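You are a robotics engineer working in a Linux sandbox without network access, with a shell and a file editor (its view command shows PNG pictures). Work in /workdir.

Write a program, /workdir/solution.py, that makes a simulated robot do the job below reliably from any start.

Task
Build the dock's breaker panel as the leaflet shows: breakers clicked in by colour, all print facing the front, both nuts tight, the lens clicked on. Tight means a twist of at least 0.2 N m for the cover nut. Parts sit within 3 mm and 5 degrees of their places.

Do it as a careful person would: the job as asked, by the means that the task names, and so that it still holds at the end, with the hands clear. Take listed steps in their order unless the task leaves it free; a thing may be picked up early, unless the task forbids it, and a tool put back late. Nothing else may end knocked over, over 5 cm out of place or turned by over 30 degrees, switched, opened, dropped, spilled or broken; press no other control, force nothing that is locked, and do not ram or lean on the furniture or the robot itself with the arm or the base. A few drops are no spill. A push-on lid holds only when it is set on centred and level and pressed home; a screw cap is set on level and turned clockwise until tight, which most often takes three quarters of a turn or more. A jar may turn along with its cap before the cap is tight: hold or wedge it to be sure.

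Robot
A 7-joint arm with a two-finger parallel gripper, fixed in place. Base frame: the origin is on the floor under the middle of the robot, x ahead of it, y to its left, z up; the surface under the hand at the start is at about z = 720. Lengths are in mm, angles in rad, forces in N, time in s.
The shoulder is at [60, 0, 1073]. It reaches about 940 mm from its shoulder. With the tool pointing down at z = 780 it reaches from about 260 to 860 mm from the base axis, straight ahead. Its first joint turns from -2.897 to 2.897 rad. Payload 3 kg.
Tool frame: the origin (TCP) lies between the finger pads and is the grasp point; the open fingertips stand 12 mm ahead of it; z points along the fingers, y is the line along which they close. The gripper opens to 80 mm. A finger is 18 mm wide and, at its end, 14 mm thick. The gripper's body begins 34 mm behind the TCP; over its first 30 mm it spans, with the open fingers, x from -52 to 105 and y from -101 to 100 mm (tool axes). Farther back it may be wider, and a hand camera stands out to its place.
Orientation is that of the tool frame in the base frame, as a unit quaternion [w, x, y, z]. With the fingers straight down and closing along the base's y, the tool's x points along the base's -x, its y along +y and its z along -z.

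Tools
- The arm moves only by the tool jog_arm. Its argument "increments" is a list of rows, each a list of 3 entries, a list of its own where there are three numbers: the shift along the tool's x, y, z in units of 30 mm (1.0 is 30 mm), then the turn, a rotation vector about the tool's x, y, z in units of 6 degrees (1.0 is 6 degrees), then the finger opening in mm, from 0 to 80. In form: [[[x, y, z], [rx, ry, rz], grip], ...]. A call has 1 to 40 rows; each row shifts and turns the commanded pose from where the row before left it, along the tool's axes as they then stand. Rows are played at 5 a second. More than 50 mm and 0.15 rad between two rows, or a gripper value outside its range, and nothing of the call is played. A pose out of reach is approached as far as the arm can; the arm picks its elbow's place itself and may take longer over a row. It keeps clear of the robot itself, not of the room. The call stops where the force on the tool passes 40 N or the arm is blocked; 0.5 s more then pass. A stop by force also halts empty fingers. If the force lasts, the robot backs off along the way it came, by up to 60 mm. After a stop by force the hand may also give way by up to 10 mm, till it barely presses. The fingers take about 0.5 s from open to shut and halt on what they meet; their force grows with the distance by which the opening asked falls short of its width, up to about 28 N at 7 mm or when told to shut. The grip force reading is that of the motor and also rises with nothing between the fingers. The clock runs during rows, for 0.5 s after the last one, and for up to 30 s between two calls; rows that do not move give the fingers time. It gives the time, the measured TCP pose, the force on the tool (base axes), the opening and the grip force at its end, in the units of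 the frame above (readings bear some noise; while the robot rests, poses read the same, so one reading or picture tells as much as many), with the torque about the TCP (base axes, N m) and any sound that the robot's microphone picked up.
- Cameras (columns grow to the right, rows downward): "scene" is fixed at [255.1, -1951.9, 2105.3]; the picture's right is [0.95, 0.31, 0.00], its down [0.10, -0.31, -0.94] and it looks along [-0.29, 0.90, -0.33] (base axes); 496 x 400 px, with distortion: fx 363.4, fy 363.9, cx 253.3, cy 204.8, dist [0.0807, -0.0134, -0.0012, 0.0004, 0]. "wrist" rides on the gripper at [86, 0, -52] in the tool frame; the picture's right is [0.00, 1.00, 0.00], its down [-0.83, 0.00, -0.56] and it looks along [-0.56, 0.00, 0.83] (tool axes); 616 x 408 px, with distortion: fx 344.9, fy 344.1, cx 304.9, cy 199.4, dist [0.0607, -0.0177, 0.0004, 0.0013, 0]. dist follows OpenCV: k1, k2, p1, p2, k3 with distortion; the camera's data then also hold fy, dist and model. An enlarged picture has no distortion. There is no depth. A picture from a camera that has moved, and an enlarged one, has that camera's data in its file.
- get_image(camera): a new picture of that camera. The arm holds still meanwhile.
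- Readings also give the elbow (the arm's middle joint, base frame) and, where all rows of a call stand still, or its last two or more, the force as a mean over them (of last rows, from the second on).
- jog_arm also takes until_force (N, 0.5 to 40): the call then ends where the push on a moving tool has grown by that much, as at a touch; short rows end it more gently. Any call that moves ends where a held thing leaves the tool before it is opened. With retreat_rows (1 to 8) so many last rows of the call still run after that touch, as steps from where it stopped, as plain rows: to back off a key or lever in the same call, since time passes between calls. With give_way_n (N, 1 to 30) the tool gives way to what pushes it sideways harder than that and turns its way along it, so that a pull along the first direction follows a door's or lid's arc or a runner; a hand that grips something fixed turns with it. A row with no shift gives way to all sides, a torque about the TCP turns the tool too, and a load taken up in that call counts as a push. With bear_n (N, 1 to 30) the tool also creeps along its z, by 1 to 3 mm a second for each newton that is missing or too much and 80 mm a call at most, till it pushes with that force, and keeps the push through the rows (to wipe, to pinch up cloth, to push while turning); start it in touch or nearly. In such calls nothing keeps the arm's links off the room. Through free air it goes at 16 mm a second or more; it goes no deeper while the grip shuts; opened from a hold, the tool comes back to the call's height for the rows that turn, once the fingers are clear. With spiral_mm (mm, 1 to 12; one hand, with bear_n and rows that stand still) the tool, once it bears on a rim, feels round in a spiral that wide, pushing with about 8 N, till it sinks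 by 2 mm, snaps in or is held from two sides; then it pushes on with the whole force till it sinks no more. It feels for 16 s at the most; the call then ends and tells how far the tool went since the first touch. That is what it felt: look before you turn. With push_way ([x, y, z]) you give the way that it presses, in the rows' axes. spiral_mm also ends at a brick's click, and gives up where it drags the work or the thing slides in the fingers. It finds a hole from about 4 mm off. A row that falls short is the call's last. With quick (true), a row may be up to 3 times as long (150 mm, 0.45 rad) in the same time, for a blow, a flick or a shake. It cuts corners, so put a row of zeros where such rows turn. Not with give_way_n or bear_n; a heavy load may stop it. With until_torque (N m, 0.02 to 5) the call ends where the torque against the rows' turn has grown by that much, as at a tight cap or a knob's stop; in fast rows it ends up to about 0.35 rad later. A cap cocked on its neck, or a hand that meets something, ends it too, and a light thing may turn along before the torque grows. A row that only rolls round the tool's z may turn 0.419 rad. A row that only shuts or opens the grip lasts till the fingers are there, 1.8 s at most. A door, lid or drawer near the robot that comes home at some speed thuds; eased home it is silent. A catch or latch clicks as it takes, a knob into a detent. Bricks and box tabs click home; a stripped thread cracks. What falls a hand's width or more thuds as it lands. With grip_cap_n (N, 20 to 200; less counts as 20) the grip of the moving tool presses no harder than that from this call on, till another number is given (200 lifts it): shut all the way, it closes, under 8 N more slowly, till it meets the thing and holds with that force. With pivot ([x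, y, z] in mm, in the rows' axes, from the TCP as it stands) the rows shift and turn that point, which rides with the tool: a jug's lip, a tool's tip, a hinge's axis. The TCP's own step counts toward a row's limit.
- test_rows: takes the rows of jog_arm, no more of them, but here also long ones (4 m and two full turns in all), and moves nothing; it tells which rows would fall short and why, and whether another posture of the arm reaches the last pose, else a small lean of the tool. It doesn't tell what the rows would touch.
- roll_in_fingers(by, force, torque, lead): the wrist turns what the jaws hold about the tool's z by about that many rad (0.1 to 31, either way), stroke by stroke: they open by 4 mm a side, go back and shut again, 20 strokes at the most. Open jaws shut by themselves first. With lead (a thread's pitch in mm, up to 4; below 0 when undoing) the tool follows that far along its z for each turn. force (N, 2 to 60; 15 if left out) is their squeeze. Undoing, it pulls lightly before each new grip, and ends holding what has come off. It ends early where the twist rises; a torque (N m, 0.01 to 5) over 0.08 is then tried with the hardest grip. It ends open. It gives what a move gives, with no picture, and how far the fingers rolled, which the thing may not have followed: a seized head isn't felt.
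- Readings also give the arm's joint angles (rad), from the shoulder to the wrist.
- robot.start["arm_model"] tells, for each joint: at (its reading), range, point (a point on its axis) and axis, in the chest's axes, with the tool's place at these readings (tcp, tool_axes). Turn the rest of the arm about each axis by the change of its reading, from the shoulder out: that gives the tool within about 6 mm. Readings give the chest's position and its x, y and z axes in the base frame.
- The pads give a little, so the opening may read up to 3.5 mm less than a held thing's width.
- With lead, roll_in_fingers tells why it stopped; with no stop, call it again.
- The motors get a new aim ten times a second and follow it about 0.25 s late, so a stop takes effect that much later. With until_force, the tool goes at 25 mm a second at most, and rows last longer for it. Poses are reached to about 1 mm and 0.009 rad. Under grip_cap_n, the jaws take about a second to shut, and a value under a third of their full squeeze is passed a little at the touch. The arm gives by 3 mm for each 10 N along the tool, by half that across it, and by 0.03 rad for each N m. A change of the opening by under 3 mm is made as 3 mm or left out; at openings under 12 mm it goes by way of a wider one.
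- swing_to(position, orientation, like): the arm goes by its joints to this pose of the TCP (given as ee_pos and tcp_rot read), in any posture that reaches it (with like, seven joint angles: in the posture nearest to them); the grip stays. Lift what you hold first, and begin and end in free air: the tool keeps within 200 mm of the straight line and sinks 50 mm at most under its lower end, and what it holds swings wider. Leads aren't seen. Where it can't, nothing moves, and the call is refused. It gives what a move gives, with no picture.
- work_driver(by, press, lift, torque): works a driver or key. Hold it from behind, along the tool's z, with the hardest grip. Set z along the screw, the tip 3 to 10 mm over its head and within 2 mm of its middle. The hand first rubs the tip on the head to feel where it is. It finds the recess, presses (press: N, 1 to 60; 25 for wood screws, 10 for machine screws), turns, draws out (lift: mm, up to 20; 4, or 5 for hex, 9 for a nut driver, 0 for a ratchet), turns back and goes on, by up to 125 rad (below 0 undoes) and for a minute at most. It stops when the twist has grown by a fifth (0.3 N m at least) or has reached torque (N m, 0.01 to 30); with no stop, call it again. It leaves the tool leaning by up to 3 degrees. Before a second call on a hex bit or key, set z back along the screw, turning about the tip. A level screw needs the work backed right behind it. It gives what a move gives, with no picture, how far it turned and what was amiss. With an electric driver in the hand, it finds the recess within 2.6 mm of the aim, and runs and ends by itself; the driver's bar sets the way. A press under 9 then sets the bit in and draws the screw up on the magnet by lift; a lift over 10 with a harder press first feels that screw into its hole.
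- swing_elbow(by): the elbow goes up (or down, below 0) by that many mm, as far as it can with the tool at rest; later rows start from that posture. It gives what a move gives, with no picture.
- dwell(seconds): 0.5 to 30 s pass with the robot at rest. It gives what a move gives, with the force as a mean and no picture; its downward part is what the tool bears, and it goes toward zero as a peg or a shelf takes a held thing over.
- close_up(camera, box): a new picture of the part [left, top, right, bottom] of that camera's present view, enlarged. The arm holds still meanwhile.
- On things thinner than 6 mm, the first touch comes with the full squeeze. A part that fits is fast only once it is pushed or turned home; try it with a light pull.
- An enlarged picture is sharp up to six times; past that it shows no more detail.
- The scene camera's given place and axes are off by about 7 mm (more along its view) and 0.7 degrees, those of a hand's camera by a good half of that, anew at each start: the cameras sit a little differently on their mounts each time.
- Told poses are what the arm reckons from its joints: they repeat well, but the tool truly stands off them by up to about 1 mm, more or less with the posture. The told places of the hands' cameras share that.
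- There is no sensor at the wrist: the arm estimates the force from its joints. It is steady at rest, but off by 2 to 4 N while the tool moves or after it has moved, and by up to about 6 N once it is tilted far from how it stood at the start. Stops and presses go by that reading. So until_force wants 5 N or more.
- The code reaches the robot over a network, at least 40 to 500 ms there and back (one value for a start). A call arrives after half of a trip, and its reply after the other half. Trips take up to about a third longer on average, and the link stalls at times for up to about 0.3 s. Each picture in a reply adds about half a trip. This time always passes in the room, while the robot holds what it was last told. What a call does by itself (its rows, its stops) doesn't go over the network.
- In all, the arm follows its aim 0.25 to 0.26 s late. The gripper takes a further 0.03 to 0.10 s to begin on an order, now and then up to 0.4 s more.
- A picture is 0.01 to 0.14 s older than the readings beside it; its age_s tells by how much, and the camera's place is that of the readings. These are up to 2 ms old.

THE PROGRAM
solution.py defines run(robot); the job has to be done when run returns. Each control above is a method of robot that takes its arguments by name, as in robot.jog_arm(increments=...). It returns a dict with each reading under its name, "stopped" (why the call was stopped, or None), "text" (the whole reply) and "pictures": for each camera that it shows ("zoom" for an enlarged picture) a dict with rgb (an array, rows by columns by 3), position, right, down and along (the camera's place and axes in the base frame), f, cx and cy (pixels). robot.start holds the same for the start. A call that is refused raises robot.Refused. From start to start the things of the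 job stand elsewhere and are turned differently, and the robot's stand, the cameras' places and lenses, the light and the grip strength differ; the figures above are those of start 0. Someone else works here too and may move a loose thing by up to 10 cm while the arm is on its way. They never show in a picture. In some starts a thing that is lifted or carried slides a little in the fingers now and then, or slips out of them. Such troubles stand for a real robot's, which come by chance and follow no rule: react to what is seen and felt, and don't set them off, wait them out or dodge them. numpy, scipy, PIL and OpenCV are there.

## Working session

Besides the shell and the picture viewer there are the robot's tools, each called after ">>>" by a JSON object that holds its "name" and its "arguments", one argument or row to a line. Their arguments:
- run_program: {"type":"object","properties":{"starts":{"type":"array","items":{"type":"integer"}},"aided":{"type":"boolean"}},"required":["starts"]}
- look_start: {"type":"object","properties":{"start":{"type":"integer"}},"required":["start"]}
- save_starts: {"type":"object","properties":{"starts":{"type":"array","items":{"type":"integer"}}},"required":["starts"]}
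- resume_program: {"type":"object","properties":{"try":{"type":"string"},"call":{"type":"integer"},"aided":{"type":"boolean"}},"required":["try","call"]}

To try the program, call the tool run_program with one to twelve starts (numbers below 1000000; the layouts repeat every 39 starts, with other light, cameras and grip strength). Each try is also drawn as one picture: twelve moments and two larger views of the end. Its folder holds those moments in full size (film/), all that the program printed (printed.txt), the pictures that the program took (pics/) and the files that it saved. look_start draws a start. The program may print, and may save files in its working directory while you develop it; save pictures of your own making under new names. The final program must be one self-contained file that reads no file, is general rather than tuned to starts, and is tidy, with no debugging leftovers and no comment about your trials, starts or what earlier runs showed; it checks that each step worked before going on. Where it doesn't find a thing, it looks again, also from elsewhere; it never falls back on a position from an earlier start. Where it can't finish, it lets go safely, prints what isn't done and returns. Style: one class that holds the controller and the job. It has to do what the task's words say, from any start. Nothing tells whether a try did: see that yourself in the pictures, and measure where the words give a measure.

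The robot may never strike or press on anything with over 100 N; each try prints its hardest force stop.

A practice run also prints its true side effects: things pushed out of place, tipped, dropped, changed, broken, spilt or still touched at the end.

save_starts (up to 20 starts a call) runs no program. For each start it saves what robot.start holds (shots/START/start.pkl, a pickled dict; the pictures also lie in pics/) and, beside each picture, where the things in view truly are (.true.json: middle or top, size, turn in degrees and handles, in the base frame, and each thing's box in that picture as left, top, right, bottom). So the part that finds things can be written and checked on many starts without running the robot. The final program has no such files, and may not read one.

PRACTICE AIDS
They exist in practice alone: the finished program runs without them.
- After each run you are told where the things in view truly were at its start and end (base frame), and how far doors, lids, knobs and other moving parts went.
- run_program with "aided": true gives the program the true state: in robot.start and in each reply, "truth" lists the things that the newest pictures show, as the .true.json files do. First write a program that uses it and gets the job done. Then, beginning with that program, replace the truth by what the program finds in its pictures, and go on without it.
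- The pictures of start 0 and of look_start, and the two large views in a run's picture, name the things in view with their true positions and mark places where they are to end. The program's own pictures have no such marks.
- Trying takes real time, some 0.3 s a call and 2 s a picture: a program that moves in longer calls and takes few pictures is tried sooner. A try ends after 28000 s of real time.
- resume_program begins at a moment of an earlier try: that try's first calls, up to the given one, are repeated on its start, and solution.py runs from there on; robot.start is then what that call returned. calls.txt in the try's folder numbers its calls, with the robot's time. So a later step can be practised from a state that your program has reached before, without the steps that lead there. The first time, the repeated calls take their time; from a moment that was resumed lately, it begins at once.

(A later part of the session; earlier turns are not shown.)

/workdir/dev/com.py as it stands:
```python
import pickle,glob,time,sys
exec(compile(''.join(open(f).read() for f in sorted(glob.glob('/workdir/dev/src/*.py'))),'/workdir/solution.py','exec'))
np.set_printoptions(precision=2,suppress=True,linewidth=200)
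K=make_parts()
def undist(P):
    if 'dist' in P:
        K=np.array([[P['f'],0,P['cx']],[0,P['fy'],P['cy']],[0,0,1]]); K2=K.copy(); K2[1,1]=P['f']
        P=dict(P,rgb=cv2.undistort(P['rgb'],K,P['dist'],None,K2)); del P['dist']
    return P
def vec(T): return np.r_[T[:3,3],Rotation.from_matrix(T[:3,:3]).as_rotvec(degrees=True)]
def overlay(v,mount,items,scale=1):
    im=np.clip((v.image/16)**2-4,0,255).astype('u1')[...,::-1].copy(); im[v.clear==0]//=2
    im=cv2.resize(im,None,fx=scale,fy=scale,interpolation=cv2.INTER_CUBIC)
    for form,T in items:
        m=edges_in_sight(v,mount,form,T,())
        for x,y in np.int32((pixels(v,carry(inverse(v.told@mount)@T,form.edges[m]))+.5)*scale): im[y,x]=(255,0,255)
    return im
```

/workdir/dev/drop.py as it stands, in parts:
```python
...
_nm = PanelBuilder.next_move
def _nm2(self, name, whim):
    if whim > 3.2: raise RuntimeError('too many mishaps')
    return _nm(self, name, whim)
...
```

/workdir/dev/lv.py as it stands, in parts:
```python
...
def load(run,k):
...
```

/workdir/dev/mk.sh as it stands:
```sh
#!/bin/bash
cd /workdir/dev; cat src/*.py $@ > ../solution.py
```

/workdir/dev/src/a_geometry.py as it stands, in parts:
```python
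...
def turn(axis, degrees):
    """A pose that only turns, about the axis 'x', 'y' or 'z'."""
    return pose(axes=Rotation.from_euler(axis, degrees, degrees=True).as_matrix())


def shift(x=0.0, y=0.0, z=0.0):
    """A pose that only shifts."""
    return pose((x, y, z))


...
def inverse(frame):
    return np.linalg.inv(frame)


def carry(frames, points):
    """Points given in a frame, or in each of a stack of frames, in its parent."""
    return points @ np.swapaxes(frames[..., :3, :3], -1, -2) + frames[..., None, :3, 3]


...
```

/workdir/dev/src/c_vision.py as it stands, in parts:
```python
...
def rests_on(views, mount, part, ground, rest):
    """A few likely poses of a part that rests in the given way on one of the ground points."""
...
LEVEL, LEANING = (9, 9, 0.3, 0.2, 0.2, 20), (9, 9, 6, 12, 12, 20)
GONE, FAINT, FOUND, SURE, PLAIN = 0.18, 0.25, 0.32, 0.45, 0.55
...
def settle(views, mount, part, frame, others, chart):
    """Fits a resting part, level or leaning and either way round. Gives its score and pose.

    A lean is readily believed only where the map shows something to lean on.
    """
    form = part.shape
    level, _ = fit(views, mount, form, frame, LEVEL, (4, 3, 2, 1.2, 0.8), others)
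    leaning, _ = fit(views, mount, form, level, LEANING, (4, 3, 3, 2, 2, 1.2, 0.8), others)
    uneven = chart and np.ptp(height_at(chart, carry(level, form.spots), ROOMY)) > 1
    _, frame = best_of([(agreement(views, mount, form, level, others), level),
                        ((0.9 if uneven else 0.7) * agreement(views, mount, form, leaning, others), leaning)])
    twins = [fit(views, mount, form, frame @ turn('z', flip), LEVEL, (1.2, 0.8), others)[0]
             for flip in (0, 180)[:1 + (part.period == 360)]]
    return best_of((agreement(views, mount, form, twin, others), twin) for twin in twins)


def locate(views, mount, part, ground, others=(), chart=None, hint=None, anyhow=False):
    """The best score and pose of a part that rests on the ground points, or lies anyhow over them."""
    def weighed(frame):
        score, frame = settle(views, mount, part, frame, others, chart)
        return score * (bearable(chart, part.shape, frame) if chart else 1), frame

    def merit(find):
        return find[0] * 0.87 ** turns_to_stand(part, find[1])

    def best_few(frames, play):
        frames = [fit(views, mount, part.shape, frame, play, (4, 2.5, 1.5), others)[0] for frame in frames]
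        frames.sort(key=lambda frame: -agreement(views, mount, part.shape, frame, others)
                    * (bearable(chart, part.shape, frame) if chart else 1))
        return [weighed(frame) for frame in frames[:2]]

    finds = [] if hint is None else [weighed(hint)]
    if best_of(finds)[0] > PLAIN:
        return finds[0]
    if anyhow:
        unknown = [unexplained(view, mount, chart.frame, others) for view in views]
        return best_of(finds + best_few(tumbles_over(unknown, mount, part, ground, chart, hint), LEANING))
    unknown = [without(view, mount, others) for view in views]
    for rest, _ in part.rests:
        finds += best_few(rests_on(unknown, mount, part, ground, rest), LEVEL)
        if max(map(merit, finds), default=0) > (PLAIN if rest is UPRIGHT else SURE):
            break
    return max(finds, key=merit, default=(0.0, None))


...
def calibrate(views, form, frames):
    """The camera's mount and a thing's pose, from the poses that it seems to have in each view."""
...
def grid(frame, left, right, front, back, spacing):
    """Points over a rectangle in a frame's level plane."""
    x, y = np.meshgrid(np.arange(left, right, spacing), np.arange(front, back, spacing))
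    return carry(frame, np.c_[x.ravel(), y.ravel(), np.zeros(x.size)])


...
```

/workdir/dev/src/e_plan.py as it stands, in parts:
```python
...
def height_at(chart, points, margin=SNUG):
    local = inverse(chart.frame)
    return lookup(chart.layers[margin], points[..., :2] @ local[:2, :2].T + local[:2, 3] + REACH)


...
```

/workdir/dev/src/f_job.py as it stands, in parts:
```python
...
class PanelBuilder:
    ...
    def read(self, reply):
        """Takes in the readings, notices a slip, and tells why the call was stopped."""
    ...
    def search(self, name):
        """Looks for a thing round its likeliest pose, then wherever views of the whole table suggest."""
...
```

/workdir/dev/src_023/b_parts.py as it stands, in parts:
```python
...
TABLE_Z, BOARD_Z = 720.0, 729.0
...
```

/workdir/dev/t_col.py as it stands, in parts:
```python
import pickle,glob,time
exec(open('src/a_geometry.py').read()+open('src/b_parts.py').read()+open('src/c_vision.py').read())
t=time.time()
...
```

```bash
cd /workdir/dev; python3 - <<'E'
import re
p='src/c_vision.py'; s=open(p).read()
s=s.replace("""    A lean is readily believed only where the map shows something to lean on.
""","""    A lean is hardly believed where the map shows nothing to lean on.
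""")
s=s.replace("""    uneven = chart and np.ptp(height_at(chart, carry(level, form.spots), ROOMY)) > 1
""","""    even = chart and np.ptp(height_at(chart, carry(level, form.spots), ROOMY)) < 1
""").replace("((0.9 if uneven else 0.7) *","((0.7 if even else 0.9) *")
open(p,'w').write(s)
E
(OMP_NUM_THREADS=1 python3 reg.py 0 > a.txt 2>&1 &) ; OMP_NUM_THREADS=1 timeout 570 python3 reg.py 1 > b.txt 2>&1; cat a.txt b.txt
```

```text
017_start28 cov 0.72/0.72, mai 0.52/0.62, sur 0.56/0.58, red 0.59/0.58, yel 0.59/0.60, blu 0.60/0.61, gre 0.59/0.59, fro 0.60/0.60, bac 0.56/0.57, len 0.54/0.53, gro 0.57/0.63, neu 0.51/0.50 | case 0.58 0.59 [0.68 0.41 0.35 0.6  0.52 0.56 0.53 0.69 0.  ] 36s
018_start40 cov 0.70/0.70, mai 0.53/0.56, sur 0.50/0.51, red 0.49/0.48, yel 0.54/0.55, blu 0.50/0.52, gre 0.51/0.53, fro 0.61/0.60, bac 0.50/0.51, len 0.44/0.52, gro 0.58/0.62, neu 0.56/0.57 | case 0.54 0.54 [0.65 0.68 0.71 0.69 0.69 0.63 0.66 0.67 0.  ] 49s
018_start54 cov 0.70/0.70, mai 0.62/0.63, sur 0.61/0.64, red 0.52/0.51, yel 0.53/0.55, blu 0.57/0.57, gre 0.47/0.50, fro 0.60/0.60, bac 0.55/0.55, len 0.61/0.61, gro 0.58/0.63, neu 0.51/0.51 | case 0.57 0.57 [0.67 0.69 0.69 0.69 0.68 0.64 0.68 0.67 0.  ] 40s
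018_start61 cov 0.71/0.71, mai 0.57/0.64, sur 0.57/0.41, red 0.53/0.54, yel 0.53/0.53, blu 0.55/0.57, gre 0.52/0.54, fro 0.54/0.55, bac 0.54/0.54, len 0.57/0.55 BAD(14,179), gro 0.50/0.58, neu 0.49/0.51 | case 0.48 0.49 [0.64 0.64 0.68 0.68 0.69 0.64 0.65 0.64 0.  ] 48s
018_start68 cov 0.69/0.69, mai 0.53/0.59, sur 0.53/0.55, red 0.56/0.59, yel 0.55/0.55, blu 0.58/0.62, gre 0.54/0.57, fro 0.56/0.56, bac 0.55/0.55, len 0.48/0.59, gro 0.62/0.65, neu 0.46/0.48 | case 0.52 0.53 [0.24 0.29 0.21 0.3  0.48 0.5  0.43 0.37 0.  ] 43s
023_start100 cov 0.67/0.67, mai 0.58/0.58, sur 0.56/0.50 BAD(120,17), red 0.59/0.59, yel 0.58/0.58, blu 0.60/0.60, gre 0.56/0.56, fro 0.56/0.56, bac 0.50/0.50, len 0.52/0.52, gro 0.53/0.62, neu 0.54/0.61 | case 0.51 0.39 [0.66 0.43 0.37 0.42 0.58 0.64 0.69 0.44 0.  ] 40s
023_start102 cov 0.71/0.71, mai 0.58/0.58, sur 0.55/0.55, red 0.59/0.59, yel 0.58/0.58, blu 0.59/0.59, gre 0.56/0.57, fro 0.58/0.58, bac 0.57/0.58, len 0.55/0.54, gro 0.53/0.59, neu 0.55/0.60 | case 0.61 0.61 [0.67 0.7  0.73 0.7  0.7  0.66 0.69 0.68 0.  ] 39s
023_start104 cov 0.68/0.68, mai 0.57/0.57, sur 0.53/0.53, red 0.56/0.55, yel 0.55/0.55, blu 0.58/0.58, gre 0.56/0.56, fro 0.58/0.58, bac 0.54/0.54, len 0.52/0.53, gro 0.62/0.67, neu 0.46/0.50 | case 0.60 0.53 [0.66 0.7  0.72 0.7  0.73 0.62 0.69 0.62 0.27] 41s
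017_start3 cov 0.70/0.70, mai 0.54/0.57, sur 0.52/0.54, red 0.48/0.49, yel 0.56/0.57, blu 0.53/0.53, gre 0.46/0.48, fro 0.51/0.51, bac 0.50/0.50, len 0.42/0.43, gro 0.46/0.54, neu 0.49/0.50 | case 0.48 0.48 [0.61 0.63 0.67 0.63 0.61 0.58 0.6  0.59 0.  ] 50s
018_start41 cov 0.68/0.68, mai 0.52/0.56, sur 0.50/0.53, red 0.53/0.54, yel 0.49/0.51, blu 0.52/0.53, gre 0.53/0.54, fro 0.54/0.54, bac 0.51/0.52, len 0.45/0.45, gro 0.59/0.64, neu 0.51/0.50 | case 0.53 0.53 [0.61 0.63 0.67 0.62 0.59 0.59 0.58 0.58 0.  ] 50s
018_start60 cov 0.70/0.70, mai 0.61/0.62, sur 0.56/0.59, red 0.57/0.57, yel 0.56/0.59, blu 0.59/0.59, gre 0.51/0.52, fro 0.55/0.55, bac 0.54/0.54, len 0.42/0.66, gro 0.54/0.62, neu 0.52/0.52 | case 0.54 0.54 [0.65 0.68 0.71 0.68 0.71 0.64 0.67 0.62 0.  ] 45s
018_start62 cov 0.70/0.70, mai 0.60/0.64, sur 0.56/0.58, red 0.57/0.54, yel 0.57/0.60, blu 0.60/0.62, gre 0.57/0.57, fro 0.59/0.59, bac 0.55/0.56, len 0.57/0.57, gro 0.58/0.65, neu 0.49/0.49 | case 0.61 0.62 [0.66 0.69 0.72 0.5  0.7  0.7  0.66 0.69 0.  ] 36s
018_start69 cov 0.73/0.73, mai 0.58/0.64, sur 0.54/0.58, red 0.57/0.55, yel 0.55/0.57, blu 0.59/0.60, gre 0.58/0.60, fro 0.56/0.55, bac 0.55/0.55, len 0.51/0.49, gro 0.68/0.71, neu 0.57/0.57 | case 0.52 0.53 [0.66 0.69 0.69 0.68 0.7  0.61 0.69 0.66 0.  ] 40s
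023_start101 cov 0.70/0.70, mai 0.53/0.53, sur 0.49/0.49, red 0.52/0.51, yel 0.52/0.52, blu 0.55/0.55, gre 0.48/0.48, fro 0.55/0.55, bac 0.50/0.51, len 0.48/0.52, gro 0.51/0.58, neu 0.43/0.45 | case 0.53 0.53 [0.61 0.65 0.69 0.64 0.66 0.6  0.65 0.61 0.  ] 66s
023_start103 cov 0.70/0.70, mai 0.52/0.52, sur 0.56/0.57, red 0.49/0.49, yel 0.52/0.52, blu 0.49/0.49, gre 0.53/0.53, fro 0.56/0.56, bac 0.52/0.52, len 0.43/0.44, gro 0.56/0.59, neu 0.48/0.51 | case 0.54 0.54 [0.64 0.65 0.7  0.67 0.66 0.59 0.67 0.66 0.  ] 45s
023_start105 cov 0.72/0.72, mai 0.60/0.60, sur 0.55/0.55 BAD(262,10), red 0.56/0.56, yel 0.55/0.55 BAD(16,89), blu 0.58/0.58, gre 0.54/0.54 BAD(16,90), fro 0.53/0.53, bac 0.53/0.52, len 0.47/0.47, gro 0.55/0.61, neu 0.49/0.53 | case 0.52 0.46 [0.62 0.64 0.64 0.66 0.64 0.59 0.64 0.59 0.  ] 43s
```

```bash
cd /workdir/dev; grep -n "def settle" -A45 src_018/c_vision.py | head -80; cat lv.py
```

```text
288:def settle(views, mount, part, frame, others):
289-    """Fits a resting part, level or leaning and either way round. Gives its score and pose."""
290-    form = part.shape
291-    level, _ = fit(views, mount, form, frame, LEVEL, (4, 3, 2, 1.2, 0.8), others)
292-    leaning, _ = fit(views, mount, form, level, LEANING, (4, 3, 3, 2, 2, 1.2, 0.8), others)
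293-    _, frame = best_of([(agreement(views, mount, form, level, others), level),
294-                        (0.9 * agreement(views, mount, form, leaning, others), leaning)])
295-    twins = [fit(views, mount, form, frame @ turn('z', flip), LEVEL, (1.2, 0.8), others)[0]
296-             for flip in (0, 180)[:1 + (part.period == 360)]]
297-    return best_of((agreement(views, mount, form, twin, others), twin) for twin in twins)
298-
299-
300-def locate(views, mount, part, ground, others=(), hint=None):
301-    """The best score and pose of a part that rests on one of the ground points, clear of the others."""
302-    def merit(find):
303-        middle = middle_of(part.shape, find[1])[None]
304-        taken = any(paint_inside(form.solids, carry(inverse(frame), middle))[0] for form, frame in others)
305-        return 0.0 if taken else find[0] * 0.87 ** turns_to_stand(part, find[1])
306-
307-    finds = [] if hint is None else [settle(views, mount, part, hint, others)]
308-    on_things = ground[:, 2].min(initial=1e3) > BOARD_Z + 1
309-    unknown = views if on_things else [without(view, mount, others) for view in views]
310-    for rest, _ in part.rests:
311-        rough = [fit(views, mount, part.shape, frame, LEVEL, (4, 2.5, 1.5))[0]
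312-                 for frame in guesses(unknown, mount, part, ground, rest)]
313-        rough.sort(key=lambda frame: -agreement(views, mount, part.shape, frame, others))
314-        finds += [settle(views, mount, part, frame, others) for frame in rough[:2]]
315-        if max(map(merit, finds), default=0) > SURE and (rest is not UPRIGHT or hint is not None):
316-            break
317-    return max(filter(merit, finds), key=merit, default=(0.0, None))
318-
319-
320-def locate_held(view, mount, part, tool, held, others):
321-    """The score and the pose in the tool's frame of a part that may have slid in the fingers."""
322-    finds, play = [], (2, 1, 2, 0.4, 2, 0.5 if part.period > 90 else 0.1)
323-    pads = tool @ shift(z=4)
324-    slides = [shift(x, 0, z) @ turn('y', angle) for z in (0, 5, 10) for x in (0, -6, 6)
325-              for angle in (0, -12, 12)]
326-    for slide in slides:
327-        frame = pads @ slide @ inverse(pads) @ tool @ held
328-        frame, _ = fit([view], mount, part.shape, frame, play, (3, 2, 1.2, 0.8, 0.5), others, pads)
329-        finds.append((agreement([view], mount, part.shape, frame, others), inverse(tool) @ frame))
330-        if finds[0][0] > SURE:
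331-            break
332-    return best_of(finds)
333-
from com import *
def load(run,k):
    d=pickle.load(open(f'{run}/v{k:03d}.pkl','rb'))
    p=dict(d['picture']); p['rgb']=cv2.imdecode(p['rgb'],1)
    v=make_view(p,d['distance'],d['cast'])
    for body in finger_solids(d['opening']):
        hand=inverse(v.told@d['mount'])@d['tool']
        mask_out(v,carry(hand,np.r_[body.low,body.high]),1.0 if d['carried'] else 3.0)
    d['rgb']=p['rgb']
    return v,d
def sheet(ims,cols=3,w=None,name='o.png'):
    if w: ims=[cv2.resize(i,(w,int(w*i.shape[0]/i.shape[1])),interpolation=cv2.INTER_AREA) for i in ims]
    while len(ims)%cols: ims.append(ims[0]*0)
    cv2.imwrite(name,np.vstack([np.hstack(ims[i:i+cols]) for i in range(0,len(ims),cols)]))
if __name__=='__main__':
    run=sys.argv[1]; ks=eval(sys.argv[2]); ims=[]
    for k in ks:
        v,d=load(run,k); im=d['rgb'][...,::-1].copy(); cv2.putText(im,str(k),(5,25),0,0.9,(0,0,255),2); ims.append(im)
    print(ims[0].shape)
    sheet(ims,int(sys.argv[3]) if len(sys.argv)>3 else 3,int(sys.argv[4]) if len(sys.argv)>4 else 600)
```

```bash
cd /workdir/dev; python3 - <<'E'
p='src/c_vision.py'; s=open(p).read()
s=s.replace("finds += best_few(rests_on(unknown, mount, part, ground, rest), LEVEL)","finds += best_few(rests_on(unknown, mount, part, ground, rest), LEVEL if chart else LEANING)")
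open(p,'w').write(s)
E
cat > reg2.py <<'E'
from t2 import *
import re
for run in sorted(glob.glob('../runs/01[78]_*')+glob.glob('../runs/023_*'))[int(sys.argv[1])::2]:
    L=open(run+'/log.txt').read().split('\n'); n=int(re.search(r'\nv(\d+) locate cover','\n'.join(L))[1]); t0=time.time()
    _,d=load(run,n+1)
    v,d1=load(run,n-9); m=turn('z',[15,50,-20,85,-55][n-10])@shift(640,0,BOARD_Z); s,T=locate([v],np.eye(4),K['case'],grid(m,-350,350,-500,500,5))
    V=[load(run,k)[0] for k in range(n-8,n+1)]
    F=[locate([v],np.eye(4),K['case'],grid(T,-40,40,-85,-25,4)) for v in V]
    good=[k for k,(x,_) in enumerate(F) if x>FOUND]
    B,M=calibrate([V[k] for k in good],K['case'].shape,[F[k][1] for k in good])
    print(run[8:],'| case %.2f'%s,L[1].split()[3],np.array([f[0] for f in F]),vec(inverse(d['mount'])@M),vec(inverse(d['board'])@B),'%.0fs'%(time.time()-t0),flush=True)
E
(OMP_NUM_THREADS=1 python3 reg2.py 0 > a.txt 2>&1 &) ; OMP_NUM_THREADS=1 timeout 570 python3 reg2.py 1 > b.txt 2>&1; sleep 20; cat a.txt b.txt
```

```text
017_start28 | case 0.59 0.59 [0.68 0.69 0.74 0.71 0.73 0.66 0.71 0.7  0.  ] [-0.   -0.02  0.02 -0.    0.   -0.  ] [-0.   -0.01 -0.02 -0.    0.    0.  ] 11s
018_start40 | case 0.57 0.54 [0.65 0.68 0.71 0.7  0.69 0.64 0.67 0.67 0.  ] [-0.   -0.    0.03 -0.    0.   -0.  ] [ 0.   -0.   -0.04  0.    0.    0.  ] 11s
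018_start54 | case 0.57 0.57 [0.67 0.69 0.69 0.69 0.68 0.64 0.68 0.67 0.  ] [-0.01 -0.01  0.01 -0.    0.   -0.  ] [ 0.   -0.   -0.01 -0.    0.    0.  ] 11s
018_start61 | case 0.48 0.49 [0.64 0.65 0.68 0.68 0.69 0.64 0.65 0.64 0.  ] [-0.   -0.01  0.01 -0.    0.   -0.  ] [ 0.   -0.   -0.01 -0.   -0.    0.  ] 11s
018_start68 | case 0.52 0.53 [0.65 0.66 0.71 0.7  0.66 0.65 0.63 0.67 0.  ] [-0.01 -0.01  0.02 -0.    0.   -0.  ] [ 0.   -0.   -0.02  0.   -0.    0.  ] 11s
023_start100 | case 0.51 0.39 [0.66 0.69 0.69 0.69 0.68 0.64 0.68 0.67 0.1 ] [ 0.02 -0.01  0.    0.   -0.    0.  ] [ 0.02  0.   -0.02  0.   -0.   -0.01] 12s
023_start102 | case 0.61 0.61 [0.67 0.7  0.73 0.7  0.7  0.66 0.69 0.68 0.  ] [ 0.  0.  0.  0. -0. -0.] [-0.  0.  0.  0.  0. -0.] 11s
023_start104 | case 0.60 0.53 [0.66 0.7  0.72 0.7  0.74 0.63 0.72 0.65 0.15] [-0.01  0.01 -0.    0.    0.    0.  ] [-0. -0.  0.  0.  0. -0.] 12s
017_start3 | case 0.48 0.48 [0.61 0.63 0.67 0.63 0.62 0.61 0.61 0.6  0.  ] [-0.01 -0.02  0.02 -0.01  0.   -0.  ] [-0.   -0.   -0.03 -0.    0.    0.  ] 11s
018_start41 | case 0.53 0.53 [0.61 0.64 0.68 0.63 0.61 0.59 0.56 0.59 0.  ] [-0.01 -0.03  0.01 -0.01  0.   -0.  ] [-0.   -0.01 -0.01 -0.    0.    0.  ] 11s
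018_start60 | case 0.54 0.54 [0.65 0.68 0.71 0.68 0.71 0.64 0.67 0.62 0.  ] [-0.   -0.    0.01 -0.    0.   -0.  ] [-0.  0. -0.  0.  0.  0.] 11s
018_start62 | case 0.61 0.62 [0.66 0.69 0.72 0.69 0.7  0.7  0.66 0.7  0.  ] [-0.02 -0.02  0.03 -0.01  0.   -0.  ] [ 0.   -0.   -0.03  0.    0.    0.  ] 11s
018_start69 | case 0.56 0.53 [0.66 0.69 0.69 0.69 0.7  0.6  0.69 0.66 0.  ] [ 0.    0.01  0.02  0.   -0.   -0.  ] [-0.    0.   -0.02  0.   -0.    0.  ] 11s
023_start101 | case 0.54 0.53 [0.61 0.65 0.69 0.65 0.66 0.59 0.64 0.61 0.  ] [ 0.  0. -0.  0. -0. -0.] [ 0. -0. -0.  0. -0.  0.] 11s
023_start103 | case 0.54 0.54 [0.64 0.65 0.7  0.67 0.66 0.63 0.67 0.66 0.  ] [ 0.  0. -0.  0. -0. -0.] [-0. -0. -0. -0. -0. -0.] 10s
023_start105 | case 0.52 0.46 [0.62 0.65 0.64 0.66 0.67 0.6  0.67 0.6  0.  ] [-0. -0. -0. -0.  0.  0.] [-0. -0.  0. -0. -0. -0.] 11s
```

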